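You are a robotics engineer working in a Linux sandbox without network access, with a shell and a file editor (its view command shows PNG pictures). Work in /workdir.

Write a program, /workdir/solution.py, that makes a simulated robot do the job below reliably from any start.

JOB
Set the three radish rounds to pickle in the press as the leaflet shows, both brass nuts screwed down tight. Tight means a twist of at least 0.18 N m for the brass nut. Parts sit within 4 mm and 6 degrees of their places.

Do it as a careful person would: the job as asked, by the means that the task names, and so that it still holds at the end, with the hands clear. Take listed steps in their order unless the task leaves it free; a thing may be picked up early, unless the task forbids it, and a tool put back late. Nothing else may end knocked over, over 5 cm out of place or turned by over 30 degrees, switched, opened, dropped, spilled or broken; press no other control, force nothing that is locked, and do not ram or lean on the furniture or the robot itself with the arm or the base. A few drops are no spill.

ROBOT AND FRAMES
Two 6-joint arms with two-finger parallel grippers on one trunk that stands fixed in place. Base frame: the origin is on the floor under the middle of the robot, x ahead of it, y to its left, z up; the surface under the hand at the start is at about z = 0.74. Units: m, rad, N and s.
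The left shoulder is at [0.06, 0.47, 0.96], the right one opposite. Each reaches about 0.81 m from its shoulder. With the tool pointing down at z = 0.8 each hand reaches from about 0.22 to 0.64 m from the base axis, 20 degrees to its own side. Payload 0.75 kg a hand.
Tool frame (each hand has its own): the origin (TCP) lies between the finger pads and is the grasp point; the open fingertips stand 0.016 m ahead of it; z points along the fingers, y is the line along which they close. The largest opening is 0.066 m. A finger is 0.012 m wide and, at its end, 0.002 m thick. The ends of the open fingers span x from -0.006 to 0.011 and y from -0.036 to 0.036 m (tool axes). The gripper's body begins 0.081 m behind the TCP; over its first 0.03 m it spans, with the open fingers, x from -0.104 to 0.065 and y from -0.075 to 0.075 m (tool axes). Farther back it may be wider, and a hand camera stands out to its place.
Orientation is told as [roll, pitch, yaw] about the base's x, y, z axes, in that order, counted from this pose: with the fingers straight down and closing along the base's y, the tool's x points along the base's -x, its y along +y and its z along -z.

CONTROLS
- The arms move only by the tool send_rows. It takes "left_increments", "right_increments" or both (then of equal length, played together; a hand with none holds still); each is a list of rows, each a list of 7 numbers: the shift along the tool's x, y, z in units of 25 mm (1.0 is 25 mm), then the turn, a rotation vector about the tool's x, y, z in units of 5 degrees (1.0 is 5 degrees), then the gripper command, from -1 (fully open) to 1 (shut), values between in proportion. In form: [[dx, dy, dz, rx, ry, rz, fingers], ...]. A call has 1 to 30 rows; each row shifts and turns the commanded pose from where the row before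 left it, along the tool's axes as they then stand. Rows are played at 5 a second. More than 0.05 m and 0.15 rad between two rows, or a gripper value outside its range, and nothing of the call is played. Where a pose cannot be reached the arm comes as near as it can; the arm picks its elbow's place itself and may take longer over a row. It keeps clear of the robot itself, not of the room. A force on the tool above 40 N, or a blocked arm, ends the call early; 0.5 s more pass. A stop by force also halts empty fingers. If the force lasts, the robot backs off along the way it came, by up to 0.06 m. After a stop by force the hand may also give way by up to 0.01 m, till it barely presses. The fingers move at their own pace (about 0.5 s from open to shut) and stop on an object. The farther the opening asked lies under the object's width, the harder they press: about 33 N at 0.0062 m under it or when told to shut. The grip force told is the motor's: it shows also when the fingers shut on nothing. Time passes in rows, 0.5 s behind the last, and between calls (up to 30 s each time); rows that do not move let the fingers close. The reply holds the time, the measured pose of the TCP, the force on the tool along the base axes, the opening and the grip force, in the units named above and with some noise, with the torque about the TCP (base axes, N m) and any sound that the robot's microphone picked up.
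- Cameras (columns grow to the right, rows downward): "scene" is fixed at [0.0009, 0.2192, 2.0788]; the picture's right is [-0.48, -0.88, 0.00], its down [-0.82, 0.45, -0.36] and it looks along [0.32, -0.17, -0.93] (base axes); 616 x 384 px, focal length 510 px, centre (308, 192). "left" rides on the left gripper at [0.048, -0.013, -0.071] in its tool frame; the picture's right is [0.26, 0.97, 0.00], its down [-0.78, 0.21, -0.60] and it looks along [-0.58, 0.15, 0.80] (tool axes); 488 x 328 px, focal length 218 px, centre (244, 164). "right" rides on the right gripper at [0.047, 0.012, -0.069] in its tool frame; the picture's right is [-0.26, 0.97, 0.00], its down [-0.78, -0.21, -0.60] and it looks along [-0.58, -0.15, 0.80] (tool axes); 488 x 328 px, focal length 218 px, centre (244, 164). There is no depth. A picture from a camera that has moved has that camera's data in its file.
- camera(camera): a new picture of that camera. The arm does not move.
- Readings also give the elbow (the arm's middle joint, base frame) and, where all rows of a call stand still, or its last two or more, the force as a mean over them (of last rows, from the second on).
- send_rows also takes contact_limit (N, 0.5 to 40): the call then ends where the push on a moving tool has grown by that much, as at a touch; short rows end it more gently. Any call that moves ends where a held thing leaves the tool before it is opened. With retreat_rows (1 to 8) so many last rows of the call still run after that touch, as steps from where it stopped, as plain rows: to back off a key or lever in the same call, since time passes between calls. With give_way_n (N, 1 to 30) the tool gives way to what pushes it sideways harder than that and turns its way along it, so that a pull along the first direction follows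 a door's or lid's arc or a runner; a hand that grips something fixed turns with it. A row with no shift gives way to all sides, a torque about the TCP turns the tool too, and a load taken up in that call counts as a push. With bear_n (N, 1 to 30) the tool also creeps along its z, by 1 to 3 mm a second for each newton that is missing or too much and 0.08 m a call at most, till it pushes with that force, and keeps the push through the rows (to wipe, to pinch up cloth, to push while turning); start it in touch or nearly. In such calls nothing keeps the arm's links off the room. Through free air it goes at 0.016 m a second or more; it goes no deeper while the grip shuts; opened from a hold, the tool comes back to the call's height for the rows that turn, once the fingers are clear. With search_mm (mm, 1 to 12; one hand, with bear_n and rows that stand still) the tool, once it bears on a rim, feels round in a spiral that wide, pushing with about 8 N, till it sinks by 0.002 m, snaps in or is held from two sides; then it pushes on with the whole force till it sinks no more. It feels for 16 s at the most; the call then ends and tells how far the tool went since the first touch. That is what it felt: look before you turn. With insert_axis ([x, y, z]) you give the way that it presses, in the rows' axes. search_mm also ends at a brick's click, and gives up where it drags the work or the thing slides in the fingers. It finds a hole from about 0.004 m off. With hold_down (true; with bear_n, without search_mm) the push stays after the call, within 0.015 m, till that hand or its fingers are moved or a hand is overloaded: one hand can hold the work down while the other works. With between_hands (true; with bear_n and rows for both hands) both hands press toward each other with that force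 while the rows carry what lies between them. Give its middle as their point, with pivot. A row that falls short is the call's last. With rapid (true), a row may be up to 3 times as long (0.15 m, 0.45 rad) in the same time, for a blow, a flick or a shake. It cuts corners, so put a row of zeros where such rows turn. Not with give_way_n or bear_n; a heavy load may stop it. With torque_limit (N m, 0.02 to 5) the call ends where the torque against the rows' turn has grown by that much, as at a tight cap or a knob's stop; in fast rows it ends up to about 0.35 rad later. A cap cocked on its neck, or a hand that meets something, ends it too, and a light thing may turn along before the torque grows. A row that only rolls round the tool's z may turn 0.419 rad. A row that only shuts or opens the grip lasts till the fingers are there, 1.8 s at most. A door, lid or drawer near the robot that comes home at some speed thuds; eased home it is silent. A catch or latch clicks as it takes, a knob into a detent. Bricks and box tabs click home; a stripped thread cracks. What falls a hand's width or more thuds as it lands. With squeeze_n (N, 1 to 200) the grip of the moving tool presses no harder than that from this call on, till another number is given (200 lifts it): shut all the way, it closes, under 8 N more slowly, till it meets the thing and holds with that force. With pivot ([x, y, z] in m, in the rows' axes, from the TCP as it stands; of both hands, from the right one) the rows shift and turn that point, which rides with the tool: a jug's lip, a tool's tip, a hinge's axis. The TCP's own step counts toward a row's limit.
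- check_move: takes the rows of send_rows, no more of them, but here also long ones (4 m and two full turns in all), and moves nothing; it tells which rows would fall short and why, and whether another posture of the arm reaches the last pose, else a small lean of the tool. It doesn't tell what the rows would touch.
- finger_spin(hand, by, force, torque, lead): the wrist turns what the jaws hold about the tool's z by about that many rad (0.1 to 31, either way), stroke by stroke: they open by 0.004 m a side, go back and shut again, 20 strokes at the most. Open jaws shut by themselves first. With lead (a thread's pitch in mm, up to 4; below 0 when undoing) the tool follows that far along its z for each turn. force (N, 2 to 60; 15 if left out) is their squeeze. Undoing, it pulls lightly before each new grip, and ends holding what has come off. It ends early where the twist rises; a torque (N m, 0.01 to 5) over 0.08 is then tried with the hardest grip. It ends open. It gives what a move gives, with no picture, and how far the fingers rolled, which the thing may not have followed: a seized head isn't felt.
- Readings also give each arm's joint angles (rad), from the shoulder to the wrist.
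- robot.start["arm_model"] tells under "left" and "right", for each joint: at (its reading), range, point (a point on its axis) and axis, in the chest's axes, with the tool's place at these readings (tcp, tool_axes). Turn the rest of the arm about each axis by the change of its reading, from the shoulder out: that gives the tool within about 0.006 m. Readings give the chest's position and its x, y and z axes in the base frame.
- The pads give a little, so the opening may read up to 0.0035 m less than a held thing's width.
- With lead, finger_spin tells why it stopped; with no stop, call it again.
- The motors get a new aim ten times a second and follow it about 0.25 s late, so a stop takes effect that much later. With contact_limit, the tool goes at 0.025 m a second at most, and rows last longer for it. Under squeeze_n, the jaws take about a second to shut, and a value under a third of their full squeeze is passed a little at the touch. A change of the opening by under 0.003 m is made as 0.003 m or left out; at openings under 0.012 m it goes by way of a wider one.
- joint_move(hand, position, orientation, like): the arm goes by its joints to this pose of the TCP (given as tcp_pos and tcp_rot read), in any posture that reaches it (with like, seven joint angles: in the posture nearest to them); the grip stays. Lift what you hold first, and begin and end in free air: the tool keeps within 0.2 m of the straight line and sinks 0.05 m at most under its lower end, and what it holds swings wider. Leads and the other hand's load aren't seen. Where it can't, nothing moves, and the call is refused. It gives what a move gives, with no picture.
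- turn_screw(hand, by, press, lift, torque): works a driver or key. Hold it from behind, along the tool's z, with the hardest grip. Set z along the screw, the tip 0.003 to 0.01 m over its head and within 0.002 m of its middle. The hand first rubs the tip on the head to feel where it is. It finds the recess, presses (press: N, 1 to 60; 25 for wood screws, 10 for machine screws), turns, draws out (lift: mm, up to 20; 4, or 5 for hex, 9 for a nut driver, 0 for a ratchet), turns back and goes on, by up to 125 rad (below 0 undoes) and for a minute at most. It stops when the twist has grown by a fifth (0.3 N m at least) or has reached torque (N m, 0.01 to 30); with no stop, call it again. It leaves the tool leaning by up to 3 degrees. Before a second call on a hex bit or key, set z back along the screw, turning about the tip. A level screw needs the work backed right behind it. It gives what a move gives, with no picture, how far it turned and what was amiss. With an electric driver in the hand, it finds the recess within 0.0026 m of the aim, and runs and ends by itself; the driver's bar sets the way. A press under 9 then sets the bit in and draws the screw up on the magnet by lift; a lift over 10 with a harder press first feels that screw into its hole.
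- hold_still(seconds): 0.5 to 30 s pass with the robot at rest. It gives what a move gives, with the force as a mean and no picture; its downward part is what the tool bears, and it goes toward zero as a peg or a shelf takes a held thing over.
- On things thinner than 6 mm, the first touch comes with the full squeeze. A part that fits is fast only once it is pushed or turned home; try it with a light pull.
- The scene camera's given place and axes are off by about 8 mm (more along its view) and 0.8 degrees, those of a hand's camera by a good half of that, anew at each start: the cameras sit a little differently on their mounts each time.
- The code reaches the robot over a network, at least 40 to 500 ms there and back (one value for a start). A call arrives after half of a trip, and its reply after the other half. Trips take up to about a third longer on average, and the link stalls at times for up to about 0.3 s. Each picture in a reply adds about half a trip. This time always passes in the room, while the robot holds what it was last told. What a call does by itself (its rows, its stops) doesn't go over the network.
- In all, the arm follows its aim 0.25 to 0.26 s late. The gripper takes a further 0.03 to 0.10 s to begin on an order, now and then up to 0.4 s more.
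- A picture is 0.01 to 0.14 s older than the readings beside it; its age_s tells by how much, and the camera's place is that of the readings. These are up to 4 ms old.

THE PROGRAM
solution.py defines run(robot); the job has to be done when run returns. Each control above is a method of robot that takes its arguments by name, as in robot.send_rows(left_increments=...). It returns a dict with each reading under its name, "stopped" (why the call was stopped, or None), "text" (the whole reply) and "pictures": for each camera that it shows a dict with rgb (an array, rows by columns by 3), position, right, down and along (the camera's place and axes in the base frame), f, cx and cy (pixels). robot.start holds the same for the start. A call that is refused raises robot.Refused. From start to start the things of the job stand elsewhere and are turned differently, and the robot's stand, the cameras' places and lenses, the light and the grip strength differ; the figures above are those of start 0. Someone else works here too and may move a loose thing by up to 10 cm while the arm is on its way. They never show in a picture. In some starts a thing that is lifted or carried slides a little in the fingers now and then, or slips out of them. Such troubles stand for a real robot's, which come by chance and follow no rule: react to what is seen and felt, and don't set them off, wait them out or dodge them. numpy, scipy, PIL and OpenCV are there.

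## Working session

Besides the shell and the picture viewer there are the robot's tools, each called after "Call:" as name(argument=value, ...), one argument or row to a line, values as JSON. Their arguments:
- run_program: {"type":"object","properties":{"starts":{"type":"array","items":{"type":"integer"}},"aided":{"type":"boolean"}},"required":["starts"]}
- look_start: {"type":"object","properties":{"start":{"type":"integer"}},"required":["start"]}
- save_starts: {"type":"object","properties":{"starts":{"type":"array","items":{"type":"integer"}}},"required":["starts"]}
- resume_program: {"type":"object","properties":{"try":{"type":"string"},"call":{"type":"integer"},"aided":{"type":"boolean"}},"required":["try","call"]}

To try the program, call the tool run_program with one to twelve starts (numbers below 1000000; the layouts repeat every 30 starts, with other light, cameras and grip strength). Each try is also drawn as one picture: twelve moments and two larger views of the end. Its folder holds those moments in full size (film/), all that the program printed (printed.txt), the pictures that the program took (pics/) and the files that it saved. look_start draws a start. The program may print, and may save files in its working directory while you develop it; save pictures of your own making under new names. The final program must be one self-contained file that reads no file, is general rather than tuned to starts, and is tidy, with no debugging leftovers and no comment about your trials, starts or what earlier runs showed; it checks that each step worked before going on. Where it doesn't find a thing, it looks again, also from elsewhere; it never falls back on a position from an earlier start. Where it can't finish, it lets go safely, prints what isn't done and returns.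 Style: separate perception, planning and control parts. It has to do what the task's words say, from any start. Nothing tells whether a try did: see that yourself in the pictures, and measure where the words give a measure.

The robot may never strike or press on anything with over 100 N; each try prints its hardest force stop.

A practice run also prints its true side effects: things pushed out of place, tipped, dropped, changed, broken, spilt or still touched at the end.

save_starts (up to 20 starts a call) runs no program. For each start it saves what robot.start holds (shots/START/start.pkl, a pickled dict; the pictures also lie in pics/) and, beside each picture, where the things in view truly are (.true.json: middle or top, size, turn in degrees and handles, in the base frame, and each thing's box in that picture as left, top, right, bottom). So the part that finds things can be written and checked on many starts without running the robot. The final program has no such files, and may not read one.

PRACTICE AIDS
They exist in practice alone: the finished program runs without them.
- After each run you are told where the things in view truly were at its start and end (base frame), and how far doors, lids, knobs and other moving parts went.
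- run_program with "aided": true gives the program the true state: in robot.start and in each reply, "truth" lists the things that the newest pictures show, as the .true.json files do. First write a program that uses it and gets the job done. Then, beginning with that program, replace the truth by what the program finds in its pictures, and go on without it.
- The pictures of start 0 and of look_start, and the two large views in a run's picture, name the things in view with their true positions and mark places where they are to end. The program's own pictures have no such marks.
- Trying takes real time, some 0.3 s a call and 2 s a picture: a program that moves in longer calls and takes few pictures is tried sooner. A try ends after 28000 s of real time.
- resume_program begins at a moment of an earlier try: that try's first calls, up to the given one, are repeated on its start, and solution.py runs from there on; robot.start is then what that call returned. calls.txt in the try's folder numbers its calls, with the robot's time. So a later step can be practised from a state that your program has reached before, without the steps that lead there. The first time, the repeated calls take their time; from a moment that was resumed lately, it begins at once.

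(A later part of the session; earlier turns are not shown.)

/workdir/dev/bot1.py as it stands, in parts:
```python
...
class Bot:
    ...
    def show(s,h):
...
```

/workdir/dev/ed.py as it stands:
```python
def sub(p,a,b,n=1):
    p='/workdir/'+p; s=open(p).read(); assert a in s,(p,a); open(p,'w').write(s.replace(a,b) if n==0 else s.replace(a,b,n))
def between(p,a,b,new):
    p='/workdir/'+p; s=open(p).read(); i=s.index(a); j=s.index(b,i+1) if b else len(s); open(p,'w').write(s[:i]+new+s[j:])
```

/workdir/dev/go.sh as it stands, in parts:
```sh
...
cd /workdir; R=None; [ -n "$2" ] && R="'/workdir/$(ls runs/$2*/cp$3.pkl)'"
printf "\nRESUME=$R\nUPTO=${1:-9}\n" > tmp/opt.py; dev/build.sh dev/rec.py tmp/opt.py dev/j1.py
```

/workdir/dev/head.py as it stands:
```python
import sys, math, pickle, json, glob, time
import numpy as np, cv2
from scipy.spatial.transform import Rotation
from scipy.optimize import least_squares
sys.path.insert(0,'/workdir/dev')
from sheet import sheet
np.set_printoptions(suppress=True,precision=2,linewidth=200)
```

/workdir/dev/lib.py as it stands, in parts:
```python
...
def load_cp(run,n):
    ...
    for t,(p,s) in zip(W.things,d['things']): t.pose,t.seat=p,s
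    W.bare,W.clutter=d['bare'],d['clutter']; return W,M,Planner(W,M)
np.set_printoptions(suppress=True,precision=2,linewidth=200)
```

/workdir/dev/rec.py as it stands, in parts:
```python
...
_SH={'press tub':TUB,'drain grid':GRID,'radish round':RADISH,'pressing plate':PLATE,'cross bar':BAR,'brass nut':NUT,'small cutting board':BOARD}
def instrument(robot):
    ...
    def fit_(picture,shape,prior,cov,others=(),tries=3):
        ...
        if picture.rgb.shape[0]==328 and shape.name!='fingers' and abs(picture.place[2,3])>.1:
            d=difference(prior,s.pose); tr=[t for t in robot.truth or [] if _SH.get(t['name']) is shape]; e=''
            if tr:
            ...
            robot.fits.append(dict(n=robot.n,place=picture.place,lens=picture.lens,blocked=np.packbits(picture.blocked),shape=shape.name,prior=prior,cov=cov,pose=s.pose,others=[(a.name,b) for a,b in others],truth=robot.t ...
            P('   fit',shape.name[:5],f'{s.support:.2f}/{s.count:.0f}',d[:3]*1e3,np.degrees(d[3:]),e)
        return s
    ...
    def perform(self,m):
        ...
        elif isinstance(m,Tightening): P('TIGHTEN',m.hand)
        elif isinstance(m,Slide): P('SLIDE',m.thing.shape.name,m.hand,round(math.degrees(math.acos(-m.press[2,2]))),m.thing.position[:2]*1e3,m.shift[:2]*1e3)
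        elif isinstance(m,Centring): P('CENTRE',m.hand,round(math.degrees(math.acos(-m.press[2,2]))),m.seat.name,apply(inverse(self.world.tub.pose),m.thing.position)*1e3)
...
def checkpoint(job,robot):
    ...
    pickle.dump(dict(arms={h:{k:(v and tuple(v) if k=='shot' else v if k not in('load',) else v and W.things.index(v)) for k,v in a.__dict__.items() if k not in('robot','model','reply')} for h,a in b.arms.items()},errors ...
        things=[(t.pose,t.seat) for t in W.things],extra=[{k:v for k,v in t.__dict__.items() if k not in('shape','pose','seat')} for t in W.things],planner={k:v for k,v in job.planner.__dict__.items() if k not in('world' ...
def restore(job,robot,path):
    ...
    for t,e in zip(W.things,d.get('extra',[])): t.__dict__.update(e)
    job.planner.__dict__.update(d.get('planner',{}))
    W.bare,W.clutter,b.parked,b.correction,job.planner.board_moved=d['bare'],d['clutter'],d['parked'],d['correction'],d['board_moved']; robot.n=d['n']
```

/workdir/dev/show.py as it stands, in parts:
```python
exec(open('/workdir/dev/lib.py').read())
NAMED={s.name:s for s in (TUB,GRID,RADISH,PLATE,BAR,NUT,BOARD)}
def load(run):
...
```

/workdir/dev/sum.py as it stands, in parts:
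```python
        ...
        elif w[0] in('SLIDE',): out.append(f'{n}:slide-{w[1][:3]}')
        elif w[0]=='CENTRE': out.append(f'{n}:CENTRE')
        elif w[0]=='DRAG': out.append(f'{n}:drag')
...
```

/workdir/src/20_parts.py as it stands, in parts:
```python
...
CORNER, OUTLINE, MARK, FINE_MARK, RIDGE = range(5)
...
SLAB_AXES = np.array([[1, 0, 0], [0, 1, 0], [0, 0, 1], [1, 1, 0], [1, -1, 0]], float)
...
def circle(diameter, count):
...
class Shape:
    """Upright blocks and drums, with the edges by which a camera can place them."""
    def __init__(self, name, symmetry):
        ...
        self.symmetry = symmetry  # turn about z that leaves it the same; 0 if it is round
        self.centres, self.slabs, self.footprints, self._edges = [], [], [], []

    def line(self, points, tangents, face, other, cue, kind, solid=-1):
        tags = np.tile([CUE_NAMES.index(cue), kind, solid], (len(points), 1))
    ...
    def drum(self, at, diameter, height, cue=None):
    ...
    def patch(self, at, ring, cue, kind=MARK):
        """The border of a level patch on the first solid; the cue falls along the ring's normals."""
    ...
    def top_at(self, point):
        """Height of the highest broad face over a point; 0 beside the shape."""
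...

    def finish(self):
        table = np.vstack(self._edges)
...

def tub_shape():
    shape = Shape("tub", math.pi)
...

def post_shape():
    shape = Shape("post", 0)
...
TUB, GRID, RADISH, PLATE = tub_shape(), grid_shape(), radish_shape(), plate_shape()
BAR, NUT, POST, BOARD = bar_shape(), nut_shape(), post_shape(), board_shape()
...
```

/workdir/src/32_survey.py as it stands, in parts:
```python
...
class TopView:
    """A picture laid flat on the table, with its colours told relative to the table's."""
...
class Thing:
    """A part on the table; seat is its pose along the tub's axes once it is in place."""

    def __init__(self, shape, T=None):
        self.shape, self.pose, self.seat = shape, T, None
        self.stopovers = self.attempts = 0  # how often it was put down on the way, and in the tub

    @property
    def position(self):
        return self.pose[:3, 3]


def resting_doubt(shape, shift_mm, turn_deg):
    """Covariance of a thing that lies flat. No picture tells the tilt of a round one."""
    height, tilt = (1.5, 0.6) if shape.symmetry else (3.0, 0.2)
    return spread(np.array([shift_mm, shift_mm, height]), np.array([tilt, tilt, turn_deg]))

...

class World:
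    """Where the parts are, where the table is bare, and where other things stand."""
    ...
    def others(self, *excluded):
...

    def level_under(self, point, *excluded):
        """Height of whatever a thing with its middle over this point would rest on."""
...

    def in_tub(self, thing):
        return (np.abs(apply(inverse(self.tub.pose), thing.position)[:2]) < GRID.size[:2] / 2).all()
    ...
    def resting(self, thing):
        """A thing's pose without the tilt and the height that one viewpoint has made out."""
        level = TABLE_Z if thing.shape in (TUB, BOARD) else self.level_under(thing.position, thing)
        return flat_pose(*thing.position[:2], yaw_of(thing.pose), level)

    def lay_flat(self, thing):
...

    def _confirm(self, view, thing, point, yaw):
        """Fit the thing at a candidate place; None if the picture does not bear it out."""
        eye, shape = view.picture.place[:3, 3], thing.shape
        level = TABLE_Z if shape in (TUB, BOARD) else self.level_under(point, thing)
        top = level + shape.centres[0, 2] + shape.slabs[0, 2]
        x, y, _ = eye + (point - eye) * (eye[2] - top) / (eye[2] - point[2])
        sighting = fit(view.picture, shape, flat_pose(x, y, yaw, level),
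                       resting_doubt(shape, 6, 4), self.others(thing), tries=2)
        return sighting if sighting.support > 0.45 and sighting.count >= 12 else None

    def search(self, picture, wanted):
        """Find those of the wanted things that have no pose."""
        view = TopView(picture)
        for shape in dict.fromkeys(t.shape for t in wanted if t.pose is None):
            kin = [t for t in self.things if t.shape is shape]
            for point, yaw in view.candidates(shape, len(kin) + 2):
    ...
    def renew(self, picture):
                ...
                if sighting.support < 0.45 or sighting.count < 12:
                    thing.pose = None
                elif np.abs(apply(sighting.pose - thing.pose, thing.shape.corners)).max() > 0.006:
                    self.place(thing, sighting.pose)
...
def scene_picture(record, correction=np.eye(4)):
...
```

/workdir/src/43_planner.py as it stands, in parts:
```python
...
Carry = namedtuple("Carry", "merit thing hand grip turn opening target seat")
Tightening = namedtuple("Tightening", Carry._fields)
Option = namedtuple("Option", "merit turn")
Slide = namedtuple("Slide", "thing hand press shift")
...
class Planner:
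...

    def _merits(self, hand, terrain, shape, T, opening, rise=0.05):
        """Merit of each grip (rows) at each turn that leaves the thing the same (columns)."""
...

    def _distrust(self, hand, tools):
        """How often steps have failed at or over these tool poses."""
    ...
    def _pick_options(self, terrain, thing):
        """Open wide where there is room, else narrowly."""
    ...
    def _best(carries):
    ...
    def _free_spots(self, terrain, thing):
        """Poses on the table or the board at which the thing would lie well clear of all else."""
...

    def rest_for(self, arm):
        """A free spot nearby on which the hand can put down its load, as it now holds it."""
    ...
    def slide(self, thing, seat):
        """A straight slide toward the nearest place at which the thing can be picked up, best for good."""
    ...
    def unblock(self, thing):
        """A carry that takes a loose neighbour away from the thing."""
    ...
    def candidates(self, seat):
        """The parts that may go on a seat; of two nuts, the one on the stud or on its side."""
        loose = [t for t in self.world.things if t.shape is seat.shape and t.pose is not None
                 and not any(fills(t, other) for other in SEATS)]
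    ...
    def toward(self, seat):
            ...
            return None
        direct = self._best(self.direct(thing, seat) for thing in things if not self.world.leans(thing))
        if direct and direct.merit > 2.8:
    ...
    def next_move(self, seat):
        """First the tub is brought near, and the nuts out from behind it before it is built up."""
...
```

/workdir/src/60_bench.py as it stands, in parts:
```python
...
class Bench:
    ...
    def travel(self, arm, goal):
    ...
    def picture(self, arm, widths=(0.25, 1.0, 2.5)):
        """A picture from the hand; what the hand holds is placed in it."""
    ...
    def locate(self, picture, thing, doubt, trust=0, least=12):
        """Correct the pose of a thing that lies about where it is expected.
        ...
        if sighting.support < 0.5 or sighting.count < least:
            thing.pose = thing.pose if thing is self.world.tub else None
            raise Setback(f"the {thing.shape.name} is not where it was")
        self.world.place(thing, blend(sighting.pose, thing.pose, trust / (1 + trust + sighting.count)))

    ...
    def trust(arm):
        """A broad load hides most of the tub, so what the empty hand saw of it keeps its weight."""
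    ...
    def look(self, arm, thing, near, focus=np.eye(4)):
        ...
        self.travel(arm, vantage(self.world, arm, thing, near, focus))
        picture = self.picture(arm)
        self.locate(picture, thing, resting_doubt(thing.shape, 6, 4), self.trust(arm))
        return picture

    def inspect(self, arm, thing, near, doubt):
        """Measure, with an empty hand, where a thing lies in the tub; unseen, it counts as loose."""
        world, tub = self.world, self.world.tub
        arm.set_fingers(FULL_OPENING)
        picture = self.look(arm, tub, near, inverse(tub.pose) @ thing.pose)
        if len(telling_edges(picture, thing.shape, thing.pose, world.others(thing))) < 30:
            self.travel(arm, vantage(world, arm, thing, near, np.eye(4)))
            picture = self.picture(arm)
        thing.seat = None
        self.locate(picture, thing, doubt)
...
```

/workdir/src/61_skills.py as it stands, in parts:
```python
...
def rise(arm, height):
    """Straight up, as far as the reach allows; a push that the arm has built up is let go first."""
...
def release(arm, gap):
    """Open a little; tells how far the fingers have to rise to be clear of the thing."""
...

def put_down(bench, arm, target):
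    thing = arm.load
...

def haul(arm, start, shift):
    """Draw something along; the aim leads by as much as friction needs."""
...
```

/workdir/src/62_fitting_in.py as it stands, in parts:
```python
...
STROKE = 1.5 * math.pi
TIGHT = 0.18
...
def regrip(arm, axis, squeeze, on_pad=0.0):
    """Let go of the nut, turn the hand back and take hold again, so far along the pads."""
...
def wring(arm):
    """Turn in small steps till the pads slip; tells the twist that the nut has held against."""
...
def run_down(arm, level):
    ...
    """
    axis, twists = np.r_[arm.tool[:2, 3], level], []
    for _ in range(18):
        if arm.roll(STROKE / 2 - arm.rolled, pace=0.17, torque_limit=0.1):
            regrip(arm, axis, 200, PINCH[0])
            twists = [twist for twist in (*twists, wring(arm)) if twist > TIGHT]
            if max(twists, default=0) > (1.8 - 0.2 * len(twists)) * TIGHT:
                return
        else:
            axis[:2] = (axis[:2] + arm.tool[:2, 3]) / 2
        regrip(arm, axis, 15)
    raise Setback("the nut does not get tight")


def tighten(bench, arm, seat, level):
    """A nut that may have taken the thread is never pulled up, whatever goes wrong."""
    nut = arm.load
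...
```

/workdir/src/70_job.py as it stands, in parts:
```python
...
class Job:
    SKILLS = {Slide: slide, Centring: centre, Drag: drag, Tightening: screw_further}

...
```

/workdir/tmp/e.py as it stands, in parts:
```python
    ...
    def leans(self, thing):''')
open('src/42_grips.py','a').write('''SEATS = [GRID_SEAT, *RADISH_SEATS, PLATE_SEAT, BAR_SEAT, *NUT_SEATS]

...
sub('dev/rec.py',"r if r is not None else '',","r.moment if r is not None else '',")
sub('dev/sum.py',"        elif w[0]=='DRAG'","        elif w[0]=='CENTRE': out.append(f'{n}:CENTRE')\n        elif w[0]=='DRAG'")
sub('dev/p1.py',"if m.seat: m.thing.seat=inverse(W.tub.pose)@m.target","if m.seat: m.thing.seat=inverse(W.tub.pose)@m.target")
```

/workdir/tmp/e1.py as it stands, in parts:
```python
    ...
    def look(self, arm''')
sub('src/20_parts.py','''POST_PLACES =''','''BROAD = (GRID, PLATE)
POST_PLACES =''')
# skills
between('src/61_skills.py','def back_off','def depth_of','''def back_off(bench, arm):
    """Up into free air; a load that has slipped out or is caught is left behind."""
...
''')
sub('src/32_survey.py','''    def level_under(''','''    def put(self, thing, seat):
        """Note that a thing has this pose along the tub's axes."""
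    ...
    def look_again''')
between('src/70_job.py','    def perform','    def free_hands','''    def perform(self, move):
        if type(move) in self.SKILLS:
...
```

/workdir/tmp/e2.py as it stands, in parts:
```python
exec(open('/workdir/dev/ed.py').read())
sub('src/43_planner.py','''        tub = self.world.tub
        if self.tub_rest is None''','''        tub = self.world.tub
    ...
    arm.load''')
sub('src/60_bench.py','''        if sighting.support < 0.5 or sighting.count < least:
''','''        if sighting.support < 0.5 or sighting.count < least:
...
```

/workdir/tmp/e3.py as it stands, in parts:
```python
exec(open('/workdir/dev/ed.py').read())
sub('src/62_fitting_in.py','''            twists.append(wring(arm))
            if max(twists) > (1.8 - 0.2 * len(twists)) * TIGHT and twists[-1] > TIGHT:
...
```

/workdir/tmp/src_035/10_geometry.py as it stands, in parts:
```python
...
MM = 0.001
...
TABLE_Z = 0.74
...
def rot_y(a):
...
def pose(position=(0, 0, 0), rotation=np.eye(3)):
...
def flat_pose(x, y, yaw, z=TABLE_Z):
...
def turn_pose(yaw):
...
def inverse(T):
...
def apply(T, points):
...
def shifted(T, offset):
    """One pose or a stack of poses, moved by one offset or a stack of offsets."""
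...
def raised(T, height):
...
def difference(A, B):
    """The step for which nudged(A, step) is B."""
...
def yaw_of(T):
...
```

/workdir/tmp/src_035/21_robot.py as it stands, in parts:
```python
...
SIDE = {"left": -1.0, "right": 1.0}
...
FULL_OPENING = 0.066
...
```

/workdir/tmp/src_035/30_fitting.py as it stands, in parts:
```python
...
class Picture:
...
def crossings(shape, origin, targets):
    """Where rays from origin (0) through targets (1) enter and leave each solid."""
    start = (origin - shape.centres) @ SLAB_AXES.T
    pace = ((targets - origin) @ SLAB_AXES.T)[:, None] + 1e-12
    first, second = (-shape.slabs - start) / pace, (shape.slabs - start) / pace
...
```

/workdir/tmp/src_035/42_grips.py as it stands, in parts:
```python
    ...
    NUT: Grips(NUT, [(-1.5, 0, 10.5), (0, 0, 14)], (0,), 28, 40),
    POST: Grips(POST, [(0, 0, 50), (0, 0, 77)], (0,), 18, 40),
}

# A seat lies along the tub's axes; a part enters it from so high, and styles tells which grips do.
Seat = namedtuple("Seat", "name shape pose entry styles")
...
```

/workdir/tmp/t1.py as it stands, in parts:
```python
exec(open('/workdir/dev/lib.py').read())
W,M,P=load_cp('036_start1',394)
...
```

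View /workdir/tmp/a.png

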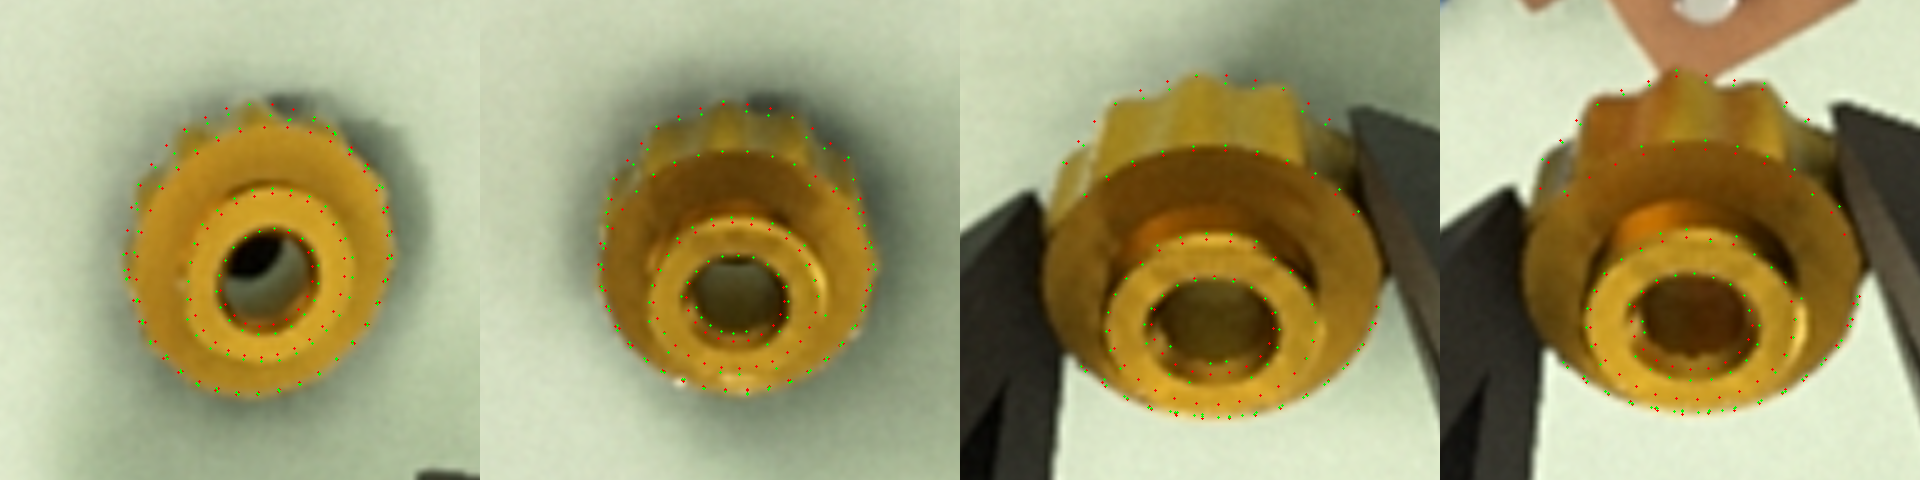

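```bash
cd /workdir && cat > tmp/e4.py <<'EOF'
exec(open('/workdir/dev/ed.py').read())
sub('src/20_parts.py','''        self.centres, self.slabs, self.footprints, self._edges = [], [], [], []
''','''        self.centres, self.slabs, self.footprints, self._edges = [], [], [], []
        self.axes = SLAB_AXES
''')
between('src/20_parts.py','    def finish(self):','def tub_shape','''    def finish(self, T=np.eye(4)):
        """Complete the shape, with all that was added laid into the pose T."""
        table = np.vstack(self._edges)
        self.point = apply(T, table[:, :3])
        self.tangent, self.face, self.other = (table[:, k:k + 3] @ T[:3, :3].T for k in (3, 6, 9))
        self.cue, self.kind, self.solid = table[:, 12:].astype(int).T
        self.centres, self.slabs = apply(T, np.reshape(self.centres, (-1, 3))), np.array(self.slabs)
        self.axes, self.footprints = SLAB_AXES @ T[:3, :3].T, [apply(T, part) for part in self.footprints]
        self.corners = np.vstack(self.footprints) if self.footprints else self.point
        self.size = np.r_[np.ptp(self.corners[:, :2], axis=0), self.corners[:, 2].max()]
        return self


''')
sub('src/20_parts.py','''        self.axes = SLAB_AXES
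''','')
sub('src/30_fitting.py','''    start = (origin - shape.centres) @ SLAB_AXES.T
    pace = ((targets - origin) @ SLAB_AXES.T)[:, None] + 1e-12''','''    start = (origin - shape.centres) @ shape.axes.T
    pace = ((targets - origin) @ shape.axes.T)[:, None] + 1e-12''')
sub('src/20_parts.py','''def post_shape''','''def toppled_nut_shape(name, symmetry, T):
    """A nut whose foot, a narrow boss under a flange, points along the z axis of T."""
    shape = Shape(name, symmetry)
    shape.drum((0, 0, 3), 27.5, 10.3, "gold")
    shape.drum((0, 0, 13.3), 17, 4.7, "gold")
    for z, diameter, count, cue in ((13.5, 27, 36, "mirror"), (18, 17, 28, "mirror"), (18, 10.2, 20, "dark")):
        shape.patch((0, 0, z), circle(diameter, count), cue, FINE_MARK)
    return shape.finish(T)


def post_shape''')
sub('src/20_parts.py','''BROAD =''','''UPTURNED_NUT = toppled_nut_shape("upturned nut", 0, np.eye(4))
FALLEN_NUT = toppled_nut_shape("fallen nut", 2 * math.pi, pose((-0.008, 0, 0.0138), rot_y(math.pi / 2)))
BROAD =''')
EOF
python tmp/e4.py; sed -i "s/NAMED={s.name:s for s in (TUB,GRID,RADISH,PLATE,BAR,NUT,BOARD)}/NAMED={s.name:s for s in (TUB,GRID,RADISH,PLATE,BAR,NUT,BOARD,UPTURNED_NUT,FALLEN_NUT)}/" dev/show.py
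cat > tmp/t4.py <<'EOF'
exec(open('/workdir/dev/show.py').read().split("if __name__")[0])
import os
data=[]
for r in sorted(glob.glob('/workdir/runs/03[5-9]*')):
    d=load(os.path.basename(r)); seen=set()
    for f in d['fits']:
        if f['shape'] is NUT and f['n'] not in seen and f['prior'][2,3]<.752 and np.sqrt(f['cov'][0,0])>.005:
            seen.add(f['n']); t=[t for t in f['truth'] if t['name']=='brass nut']
            if t:
                t=min(t,key=lambda t:np.linalg.norm(t['centre']-f['pose'][:3,3])); data.append((os.path.basename(r),f['n'],t['tilt'],f['rec']['rgb'],f['place'],f['lens'],f['blocked'],f['prior'],[(a.name,b) for a,b in f['others']]))
pickle.dump(data,open('/workdir/tmp/nuts.pkl','wb')); print(len(data))
EOF
python tmp/t4.py
cat > tmp/t5.py <<'EOF'
exec(open('/workdir/dev/show.py').read().split("if __name__")[0])
import time
for r,n,tilt,rgb,place,lens,bl,prior,oth in pickle.load(open('/workdir/tmp/nuts.pkl','rb')):
    p=Picture(rgb,place,lens); p.blocked=np.unpackbits(bl).reshape(328,488); oth=[(NAMED[a],b) for a,b in oth]; t0=time.time()
    a=fit(p,NUT,prior,resting_doubt(NUT,6,4),oth); T=flat_pose(*a.pose[:2,3],0,a.pose[2,3])
    b=fit(p,UPTURNED_NUT,prior,resting_doubt(NUT,6,4),oth)
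    c=max((fit(p,FALLEN_NUT,T@turn_pose(y),resting_doubt(FALLEN_NUT,4,12),oth,tries=1) for y in np.arange(12)*math.pi/6),key=lambda s:s.support)
    print(r,n,tilt,*[f'{s.support:.2f}/{s.count:.0f}' for s in (a,b,c)],f'{np.linalg.norm(place[:3,3]-prior[:3,3]):.3f} {time.time()-t0:.1f}s')
EOF
python tmp/t5.py
```

```text
32
035_start3 270 0 0.83/45 0.62/55 0.65/29 0.139 0.8s
035_start3 1024 0 0.85/53 0.64/61 0.67/35 0.145 0.7s
035_start3 1109 0 0.89/55 0.62/62 0.65/34 0.142 0.7s
035_start5 26 0 0.00/0 0.00/0 0.00/0 0.144 0.7s
035_start5 33 0 0.88/55 0.66/63 0.67/35 0.144 0.7s
035_start5 248 0 0.83/52 0.58/55 0.65/34 0.145 0.7s
035_start8 295 0 0.84/45 0.58/51 0.70/30 0.122 0.9s
035_start8 419 0 0.85/53 0.68/64 0.60/30 0.161 0.7s
035_start8 437 0 0.86/54 0.71/71 0.65/43 0.162 0.8s
035_start8 544 0 0.74/46 0.55/54 0.60/32 0.124 0.7s
036_start0 335 0 0.88/54 0.60/56 0.66/34 0.148 0.8s
036_start0 459 0 0.78/49 0.58/54 0.72/37 0.149 0.8s
036_start0 557 0 0.83/52 0.59/55 0.69/36 0.143 0.8s
036_start1 268 0 0.83/51 0.59/54 0.74/38 0.148 0.7s
036_start5 26 0 0.85/53 0.60/56 0.72/37 0.144 0.8s
036_start5 255 0 0.85/53 0.63/59 0.67/34 0.145 0.8s
036_start5 373 0 0.86/53 0.69/70 0.72/36 0.174 0.7s
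036_start5 463 0 0.92/57 0.65/60 0.65/34 0.171 0.7s
036_start5 575 0 0.83/51 0.55/54 0.70/37 0.140 0.7s
037_start1 242 0 0.83/52 0.58/54 0.78/40 0.147 0.7s
037_start1 383 0 0.85/53 0.63/62 0.62/33 0.150 0.7s
037_start1 474 0 0.76/47 0.53/55 0.70/37 0.139 0.7s
037_start2 289 0 0.88/54 0.62/61 0.60/24 0.121 0.8s
037_start2 408 0 0.97/60 0.74/75 0.67/35 0.168 0.6s
037_start2 541 0 0.77/48 0.57/56 0.60/31 0.141 0.7s
037_start4 345 0 0.95/59 0.73/71 0.73/39 0.150 0.7s
037_start4 445 0 0.87/54 0.60/58 0.68/29 0.144 0.7s
037_start4 465 0 0.89/55 0.63/59 0.79/37 0.158 0.7s
037_start4 496 0 0.81/50 0.59/59 0.69/36 0.131 0.7s
037_start6 298 0 0.84/52 0.58/55 0.60/31 0.133 0.8s
037_start6 437 0 0.83/52 0.65/64 0.67/36 0.141 0.7s
037_start6 459 180 0.76/47 0.98/109 0.70/37 0.141 0.7s
```

```bash
cd /workdir && cat > tmp/e5.py <<'EOF'
exec(open('/workdir/dev/ed.py').read())
# world
sub('src/32_survey.py','''    """A part on the table; seat is its pose along the tub's axes once it is in place."""

    def __init__(self, shape, T=None):
        self.shape, self.pose, self.seat = shape, T, None
''','''    """A part on the table; seat is its pose along the tub's axes once it is in place.

    Its shape is that of its kind, unless it has toppled.
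    """

    def __init__(self, kind):
        self.kind, self.shape, self.pose, self.seat = kind, kind, None, None
''')
sub('src/32_survey.py','''        return self.pose[:3, 3]


def resting_doubt''','''        return self.pose[:3, 3]

    def lose(self):
        self.shape, self.pose, self.seat = self.kind, None, None


def resting_doubt''')
sub('src/32_survey.py','''class World:''','''def fit_nut(picture, T, others):
    """The shape that tells best on which side a nut near T lies, and its sighting."""
    guesses = [(NUT, 0), (UPTURNED_NUT, 0), *((FALLEN_NUT, k * math.pi / 6) for k in range(12))]
    found = [(shape, fit(picture, shape, T @ turn_pose(yaw), resting_doubt(shape, 6, 12), others, tries=2))
             for shape, yaw in guesses]
    return max(found, key=lambda pair: pair[1].count * pair[1].support ** 3)


class World:''')
sub('src/32_survey.py','''            kin = [t for t in self.things if t.shape is shape]''','''            kin = [t for t in self.things if t.kind is shape]''')
sub('src/32_survey.py','''                    thing.pose = None
                elif''','''                    thing.lose()
                elif''')
sub('src/60_bench.py','''            thing.pose = thing.pose if thing is self.world.tub else None
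            raise Setback(f"the {thing.shape.name} is not where it was")
''','''            if thing is not self.world.tub:
                thing.lose()
            raise Setback(f"the {thing.shape.name} is not where it was")
''')
sub('src/60_bench.py','''        picture = self.picture(arm)
        self.locate(picture, thing, resting_doubt(thing.shape, 6, 4), self.trust(arm))
        return picture
''','''        picture = self.picture(arm)
        if thing.kind is NUT:
            self.check_side(picture, thing)
        self.locate(picture, thing, resting_doubt(thing.shape, 6, 4), self.trust(arm))
        return picture

    def check_side(self, picture, nut):
        """A nut that has fallen may lie on any side."""
        shape, sighting = fit_nut(picture, nut.pose, self.world.others(nut))
        if sighting.support > 0.6 and (shape is not nut.shape or abs(difference(nut.pose, sighting.pose)[5]) > 0.2):
            nut.shape, nut.pose = shape, sighting.pose
            raise Setback("the nut does not lie as was thought")
''')
# grips
sub('src/42_grips.py','''    POST: Grips''','''    UPTURNED_NUT: Grips(UPTURNED_NUT, [(0, 0, 12.5), (0, 0, 10.5)], (0,), 28, 40),
    FALLEN_NUT: Grips(FALLEN_NUT, [(-2, 0, 14)], (0, 180), 28, 40),
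    POST: Grips''')
sub('src/42_grips.py','''# A seat lies along''','''
def tipped(shape):
    """The pose over a spot at which a nut touches down, once the hand has swung from its steepest lean."""
    T = pose(rotation=rot_y(math.radians(80)))
    corners = apply(T, shape.corners)
    return shifted(T, -np.r_[corners[:, :2].mean(0), corners[:, 2].min()])


# A seat lies along''')
# planner
sub('src/43_planner.py','''Tightening = namedtuple("Tightening", Carry._fields)
''','''Tightening, Tipping = namedtuple("Tightening", Carry._fields), namedtuple("Tipping", Carry._fields)
''')
between('src/43_planner.py','    def _merits(','    def _distrust','''    def _rate(self, hand, terrain, tools, opening, rise=0.05):
        """Merit of each tool pose, by the reach and the room that it leaves."""
        model = self.models[hand]
        slack = np.minimum(reach_slack(model, tools), reach_slack(model, raised(tools, rise)))
        room = np.full(slack.shape, -1.0)
        room[slack > 0] = terrain.room(tools[slack > 0], hand_points(hand, opening))
        merits = np.minimum(slack / 0.08, 1) + 0.1 * slack + 14 * np.sqrt(np.abs(room))
        return np.where(room < 0, -np.inf, merits - self._distrust(hand, tools))

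    def _merits(self, hand, terrain, shape, T, opening, rise=0.05):
        """Merit of each grip (rows) at each turn that leaves the thing the same (columns)."""
        grips = GRIPS[shape]
        tools = (T @ grips.turns)[None] @ grips.poses[:, None]
        return self._rate(hand, terrain, tools, opening, rise) - grips.costs[:, None] / 2

''')
sub('src/43_planner.py','''    def rest_for(''','''    def righting(self, nut):
        """Tip a toppled nut toward its foot; where the hand cannot lean so far, carry it into the open."""
        terrain, grips, steepest = Terrain(self.world, nut), GRIPS[nut.shape], len(LEANS) - 1
        spots = (np.array(self._free_spots(terrain, nut))[:, None] @ grips.turns).reshape(-1, 4, 4)
        spots, moves = self.random.permutation(spots)[:900], []
        for (pick, opening), (k, hand) in itertools.product(self._pick_options(terrain, nut), enumerate(SIDE)):
            roomy = np.min([self._rate(hand, terrain, spots @ T @ grips.poses[steepest], grips.width + 0.016)
                            for T in (np.eye(4), tipped(nut.shape))], axis=0)
            spot = spots[roomy.argmax()]
            merits = pick.merit[k] + roomy.max() + self._rate(hand, terrain, spot @ grips.poses, opening)
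            merits[steepest] += 3
            style = merits.argmax()
            moves.append((Tipping if style == steepest else Carry)(
                merits[style], nut, hand, grips.poses[style], grips.turns[pick.turn[k, style]], opening, spot, None))
        return self._best(moves)

    def rest_for(''')
sub('src/43_planner.py','''        loose = [t for t in self.world.things if t.shape is seat.shape and t.pose is not None''','''        loose = [t for t in self.world.things if t.kind is seat.shape and t.pose is not None''')
sub('src/43_planner.py','''        direct = self._best(self.direct(thing, seat)''','''        if things[0].shape is not seat.shape:
            return self.righting(things[0]) or self.slide(things[0], seat) or self.unblock(things[0])
        direct = self._best(self.direct(thing, seat)''')
# skills
between('src/61_skills.py','def put_down','def haul','''def lower_on_table(bench, arm, target):
    thing = arm.load
    bench.travel(arm, raised(target @ inverse(arm.hold), 0.03))
    bench.picture(arm)
    goal = target @ inverse(arm.hold)
    arm.move(raised(goal, 0.012))
    if arm.land(goal, 0.006, beyond=0.016) > 0.011:
        raise Setback(f"something lies where the {thing.shape.name} is to be put down")
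    rise(arm, release(arm, 0.014) + 0.03)
    arm.set_fingers(FULL_OPENING)


def put_down(bench, arm, target):
    thing = arm.load
    lower_on_table(bench, arm, target)
    thing.stopovers += 1
    bench.world.lay_flat(thing)
    bench.locate(bench.picture(arm), thing, resting_doubt(thing.shape, 4, 3))


def tip_over(bench, plan):
    """Put a toppled nut down so steeply that it falls on its next side; the next look checks that."""
    nut = plan.thing
    lower_on_table(bench, pick(bench, plan), plan.target @ tipped(nut.shape))
    nut.shape, nut.pose = FALLEN_NUT if nut.shape is UPTURNED_NUT else NUT, plan.target


''')
sub('src/70_job.py','Drag: drag, Tightening','Drag: drag, Tipping: tip_over, Tightening')
between('src/62_fitting_in.py','    axis, twists = np.r_','def tighten','''    axis, twists = np.r_[arm.tool[:2, 3], level], []
    for _ in range(18):
        if twists or arm.roll(STROKE / 2 - arm.rolled, pace=0.17, torque_limit=0.1):
            regrip(arm, axis, 200, PINCH[0])
            twists = [twist for twist in (*twists, wring(arm)) if twist > TIGHT]
            if max(twists, default=0) > (1.8 - 0.2 * len(twists)) * TIGHT:
                return
        else:
            axis[:2] = (axis[:2] + arm.tool[:2, 3]) / 2
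        if not twists:
            regrip(arm, axis, 19)
    raise Setback("the nut does not get tight")


''')
sub('dev/rec.py',"        elif isinstance(m,Slide):","        elif isinstance(m,Tipping): P('TIP',m.thing.shape.name,m.hand,round(m.merit,1),m.thing.position[:2]*1e3,'->',m.target[:2,3]*1e3)\n        elif isinstance(m,Slide):")
sub('dev/rec.py',"if _SH.get(t['name']) is shape]; e=''","if _SH.get(t['name']) is (NUT if 'nut' in shape.name else shape)]; e=''")
sub('dev/rec.py',"            P('   fit',","            (shape is not FALLEN_NUT or s.support>.75) and P('   fit',")
sub('dev/rec.py',"extra=[{k:v for k,v in t.__dict__.items() if k not in('shape','pose','seat')} for t in W.things]","extra=[{k:v for k,v in t.__dict__.items() if k not in('shape','kind','pose','seat')} for t in W.things],shapes=[t.shape.name for t in W.things]")
sub('dev/rec.py',"    job.planner.__dict__.update","    for t,n in zip(W.things,d.get('shapes',[])): t.shape={s.name:s for s in GRIPS}.get(n,t.shape)\n    job.planner.__dict__.update")
sub('dev/sum.py',"        elif w[0]=='CENTRE'","        elif w[0] in('TIP','TIGHTEN'): out.append(f'{n}:{w[0]}')\n        elif w[0]=='CENTRE'")
sub('dev/lib.py',"    W.bare,W.clutter=","    for t,n in zip(W.things,d.get('shapes',[])): t.shape={s.name:s for s in GRIPS}.get(n,t.shape)\n    W.bare,W.clutter=")
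EOF
python tmp/e5.py; cat > tmp/t6.py <<'EOF'
exec(open('/workdir/dev/lib.py').read())
import time
W,M,P=load_cp('037_start6',457)
n=P.candidates(NUT_SEATS[0])[0]; n.shape=UPTURNED_NUT
for k in range(4):
    t0=time.time(); m=P.next_move(NUT_SEATS[0]); print(type(m).__name__,n.shape.name,m.hand,m.merit,round(math.degrees(math.asin(-m.grip[2,0]))),n.position,m.target[:3,3],yaw_of(m.target),time.time()-t0)
    if m.seat: break
    n.pose=m.target
    if isinstance(m,Tipping): n.shape=FALLEN_NUT if n.shape is UPTURNED_NUT else NUT
print(FALLEN_NUT.size,UPTURNED_NUT.size,tipped(FALLEN_NUT),tipped(UPTURNED_NUT))
EOF
python tmp/t6.py; dev/go.sh 7 037_start6 457
```

```text
Tipping upturned nut right 10.518384739052676 45 [ 0.53 -0.24  0.74] [ 0.39 -0.22  0.74] 2.0943951023931953 0.2938079833984375
Tipping fallen nut right 10.506631008014024 45 [ 0.39 -0.22  0.74] [ 0.33 -0.17  0.74] 1.9634954084936207 0.5570292472839355
Carry nut right 4.556887859567128 0 [ 0.33 -0.17  0.74] [ 0.48 -0.12  0.84] -1.7885747008732107 0.09604978561401367
[0.02 0.03 0.03] [0.03 0.03 0.02] [[ 0.17  0.    0.98 -0.01]
 [ 0.    1.    0.   -0.  ]
 [-0.98  0.    0.17  0.01]
 [ 0.    0.    0.    1.  ]] [[ 0.17  0.    0.98 -0.01]
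 [ 0.    1.    0.   -0.  ]
 [-0.98  0.    0.17  0.01]
 [ 0.    0.    0.    1.  ]]
2563 solution.py
```

Call:
resume_program(
  try="037_start6",
  call=457,
  aided=true,
)

```text
start 6: the program ran to its end; ended at 1051 s after 158 calls; force stops 0; side effects: none; picture: runs/038_start6/film.png
truly, at the start (base frame, m): radish round middle [0.428, 0.238, 0.751], turned -173.0 degrees; radish round middle [0.336, -0.194, 0.751], turned 62.0 degrees; radish round middle [0.345, 0.122, 0.751], turned 58.0 degrees; press tub middle [0.497, -0.03, 0.799], turned -90.0 degrees; drain grid middle [0.54, 0.212, 0.751], turned 101.0 degrees; pressing plate middle [0.632, -0.065, 0.76], turned -73.0 degrees; cross bar middle [0.542, -0.2, 0.748], turned -5.0 degrees; brass nut middle [0.52, -0.277, 0.749], turned 45.0 degrees; brass nut middle [0.588, -0.322, 0.749], turned -42.0 degrees; small cutting board middle [0.372, -0.03, 0.743], turned -90.0 degrees; noodle chute middle [0.497, 0.348, 0.764], turned 180.0 degrees; noodle chute middle [0.497, 0.418, 0.764], turned 180.0 degrees
truly, at the end (base frame, m): radish round middle [0.476, 0.044, 0.778], turned -55.0 degrees; radish round middle [0.48, -0.068, 0.778], turned 133.0 degrees; press tub middle [0.477, -0.013, 0.799], turned -89.0 degrees; drain grid middle [0.479, -0.014, 0.774], turned 91.0 degrees; pressing plate middle [0.477, -0.013, 0.809], turned -89.0 degrees; cross bar middle [0.478, -0.012, 0.838], turned 91.0 degrees; brass nut middle [0.378, -0.01, 0.755], turned 165.0 degrees; brass nut middle [0.479, -0.121, 0.855], turned -17.0 degrees; short post middle [0.367, 0.562, 0.771], turned -90.0 degrees; short post middle [0.412, 0.562, 0.771], turned -90.0 degrees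; medium post middle [0.457, 0.562, 0.791], turned -90.0 degrees; thumb nut middle [0.437, -0.61, 0.75], turned -90.0 degrees; medium post middle [0.502, 0.562, 0.791], turned -90.0 degrees; thumb nut middle [0.437, -0.53, 0.75], turned -90.0 degrees; tall post middle [0.547, 0.562, 0.811], turned -90.0 degrees; post rack middle [0.502, 0.562, 0.751], turned -90.0 degrees
Starting the step afresh: the nut does not lie as was thought.
```

```bash
cd /workdir && grep -v "roll 0.03" runs/038_start6/dev.txt | cut -c1-200 | awk '/CARRY nut.*screwed/{c++} c<2 || /wrung|END|roll/' | awk '{k=$1 $3 $4; if(k==p && $3=="fit"){n++; if(n>1) next} else n=0; p=k; print}' | head -90
```

```text
[457 0s] CARRY nut right lean 0 merit 4.6 [ 534.  -238.7] -> nut 1 screwed tight
[459 769s]    fit nut 0.76/47 [-0.6  1.8  0.3] [-0.   0.   1.8] err [-0.1  3.9 -0.9] yaw 0.0 tilt 0.0/180
[459 769s]    fit uptur 1.02/114 [-0.2  1.9  0.2] [-0.1  0.1 -1.8] err [-0.2  3.5  0.2] yaw 0.0 tilt 0.1/180
[459 769s] SETBACK the nut does not lie as was thought
[464 780s] TIP upturned nut right 10.5 [ 535.8 -239.5] -> [ 405. -205.]
[466 786s]    fit nut 0.48/29 [-3.5 -0.2 -2.7] [0.  0.  2.8] err [-0.1  0.  -3.9] yaw 0.0 tilt 0.0/180
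[466 786s]    fit uptur 0.88/97 [-7.5  0.6  1.1] [0.1 0.  7.2] err [-1.  -4.   1.1] yaw 0.0 tilt 0.1/180
[466 786s]    fit uptur 0.89/99 [-5.1  0.2 -0.7] [0.1 0.  1.5] err [-0.5 -1.6 -0.7] yaw 0.0 tilt 0.1/180
[467 788s]    settle r 0 [ 1.6 -1.5  3. ]  
[468 788s]    fit uptur 0.85/84 [-0.6  0.3 -0.8] [ 0.   0.1 -0. ] err [-0.9 -2.2 -1.5] yaw 0.0 tilt 0.1/180
[469 790s]    fingers 44 -> 44.0 0.0
[469 790s]    settle r 0 [1.3 0.  5.2]  
[471 792s]    descend r 2 [ 0.2 -0.8 -0.6]   1.5/1 0.2/2
[472 793s]    fingers 0 -> 28.1 29.0
[475 796s]    fit uptur 0.80/64 [-3.4  1.  -0.8] [-0. -0.  0.] err [-1.2 -4.7 -1.4] yaw 0.0 tilt 0.5/180
[475 796s]    fit uptur 0.80/64 [-3.5  1.1 -0.8] [-0.1 -0.   0. ] err [-1.2 -4.8 -1.4] yaw 0.0 tilt 0.5/180
[478 806s]    fit uptur 0.81/65 [ 0.4 -0.1 -0.2] [-0. -0. -0.] err [-0.4  1.5  4.5] yaw 0.0 tilt 80.1/100
[478 806s]    fit uptur 0.79/64 [ 0.9 -0.2 -0.3] [-0. -0. -0.] err [-0.5  1.5  4. ] yaw 0.0 tilt 80.1/100
[482 811s]    descend r 3 [ 1.7 20.8  0.4] [0.  0.1 0. ]  2.5/-0 1.6/4
[483 812s]    fingers 42 -> 42.1 0.1
[486 816s] TIP fallen nut right 10.5 [ 405. -205.] -> [ 390. -190.]
[488 822s]    fit nut 0.50/28 [-2.9 -3.9  1.9] [ 0.  -0.  -8.2] err [-2.8  0.3 -5.4] yaw 0.0 tilt 0.0/90
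[488 822s]    fit uptur 0.50/50 [-7.4 -3.   7.1] [0.  0.  4.1] err [-5.4  4.1  1.1] yaw 0.0 tilt 0.0/90
[488 822s]    fit falle 0.88/30 [-8.  -3.   0.1] [-0.  0.  4.] err [-5.8  4.6 -1.2] yaw -87.0 tilt 0.0/90
[488 822s]    fit falle 0.82/27 [-8.6  1.7  0.2] [ -0.    0.1 -24. ] err [-5.9  4.9 -1. ] yaw -85.0 tilt 0.1/90
[489 825s]    settle r 0 [ 0.9 -0.4 -6.6]  
[491 826s]    fingers 44 -> 44.0 0.2
[491 826s]    settle r 0 [ 0.7  0.  -0.8]  
[494 830s]    descend r 3 [ 1.1 -1.4 -2.9]   0.9/2 1.2/1 1.1/2
[495 831s]    fingers 0 -> 27.6 28.9
[498 833s]    fit falle 0.80/22 [-0.3  0.2 -2.8] [-0.7  5.7 -1.4] err [-4.3  3.9 -2.7] yaw -89.7 tilt 5.4/90
[501 842s]    fit falle 0.87/24 [-0.4 -0.  -0. ] [-0.   0.2 -0. ] err [-1.2  1.2  1.9] yaw -42.9 tilt 79.9/11
[501 842s]    fit falle 0.85/23 [-1.4  0.1  0.2] [ 0.1  2.7 -0.4] err [-1.1  1.2  2.4] yaw -45.3 tilt 82.4/11
[506 848s]    descend r 4 [ 3.5 16.1 -3.8] [0.  0.1 0. ]  1.0/1 1.2/1 3.4/12
[507 849s]    fingers 42 -> 41.6 0.0
[557 916s] wrung 0.08
[595 1022s]    roll 4.71 moved [ 0.2 -0.4 -0.5] q6 2.23 lag -0.011 F [0.1, -0.3, -0.1] M -0.2 open 27.6 | stopped in row 28 (right hand): the torque grew by the amount asked; the commanded pose is [] 
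[605 1034s] wrung 0.33
[615 1051s] END [('gri', [(array([-1. , -2. , 22.5]), 0)]), ('rad', [(array([57. ,  0. , 27.5]), 0), (array([-55. ,  -2. ,  27.5]), 0)]), ('pla', [(array([ 0.,  0., 49.]), 0)]), ('bar', [(array([ 1., 
```

```bash
cd /workdir && cat > tmp/e6.py <<'EOF'
exec(open('/workdir/dev/ed.py').read())
between('src/32_survey.py','    def _confirm(','    def search(','''    def _confirm(self, view, thing, point, yaw):
        """Fit the thing on the first surface along the line of sight; None if the picture does not bear it out."""
        eye, shape = view.picture.place[:3, 3], thing.shape
        for level in TABLE_Z + np.arange(110, -1, -2) * MM:
            top = level + shape.centres[0, 2] + shape.slabs[0, 2]
            T = flat_pose(*(eye + (point - eye) * (eye[2] - top) / (eye[2] - point[2]))[:2], yaw, level)
            if 0 <= self.level_under(T[:3, 3], thing) - level < 0.003:
                break
        sighting = fit(view.picture, shape, T, resting_doubt(shape, 6, 4), self.others(thing), tries=2)
        return sighting if sighting.support > 0.45 and sighting.count >= 12 else None

''')
between('src/32_survey.py','    def level_under(','    def in_tub','''    def level_under(self, point, thing):
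        """Height of whatever the thing would rest on with its middle over this point."""
        tops = [(t.pose[2, 3], t.shape.top_at(apply(inverse(t.pose), point))) for t in self.things
                if t.pose is not None and t is not thing and (t.shape.symmetry or t.seat is not None)]
        return max((base + top for base, top in tops if top and thing.shape not in (TUB, BOARD)), default=TABLE_Z)

''')
sub('src/32_survey.py','''        level = TABLE_Z if thing.shape in (TUB, BOARD) else self.level_under(thing.position, thing)
        return flat_pose(*thing.position[:2], yaw_of(thing.pose), level)''','''        return flat_pose(*thing.position[:2], yaw_of(thing.pose), self.level_under(thing.position, thing))''')
EOF
python tmp/e6.py; grep -n "level_under" src/*; cat > tmp/t7.py <<'EOF'
exec(open('/workdir/dev/lib.py').read())
d=pickle.load(open('/workdir/runs/037_start6/log.pkl','rb')); c=pickle.load(open('/workdir/runs/037_start6/cp493.pkl','rb'))
W,M,P=load_cp('037_start6',493)
rec=[r for n,k,r in d['log'] if n=='camera' and k['camera']=='scene'][-1]['pictures']['scene']
pic=scene_picture(rec,c['correction'])
n=[n for n in W.nuts if n.seat is not None][0]; n.lose()
v=TopView(pic); print(v.candidates(NUT,4))
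for p,y in v.candidates(NUT,4):
    s=W._confirm(v,n,p,y); print(s and (s.support,s.count,s.pose[:3,3]*1e3))
W.search(pic,W.things); print(n.pose)
u=pic.project(np.eye(4),np.array([[.493,-.077,.855]]))[0].astype(int)
cv2.imwrite('/workdir/tmp/a.png',cv2.resize(rec['rgb'][u[1]-50:u[1]+60,u[0]-70:u[0]+70,::-1].astype(np.uint8),None,fx=6,fy=6,interpolation=cv2.INTER_CUBIC))
EOF
python tmp/t7.py
```

```text
src/32_survey.py:199:    def level_under(self, point, thing):
src/32_survey.py:217:        return flat_pose(*thing.position[:2], yaw_of(thing.pose), self.level_under(thing.position, thing))
src/32_survey.py:228:            if 0 <= self.level_under(T[:3, 3], thing) - level < 0.003:
[(array([ 0.38, -0.01,  0.75]), np.float64(0.0)), (array([0.5 , 0.57, 0.75]), np.float64(0.0)), (array([ 0.52, -0.12,  0.75]), np.float64(0.0)), (array([0.6 , 0.57, 0.75]), np.float64(0.0))]
(np.float64(0.7258064516129032), np.float64(45.0), array([376.1 ,  -7.61, 743.28]))
None
(np.float64(0.967741935483871), np.float64(60.0), array([493.18, -75.85, 843.3 ]))
(np.float64(0.6290322580645161), np.float64(39.0), array([600.87, 574.97, 740.42]))
[[ 1.    0.   -0.    0.49]
 [-0.    1.    0.   -0.08]
 [ 0.   -0.    1.    0.84]
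 [ 0.    0.    0.    1.  ]]
```

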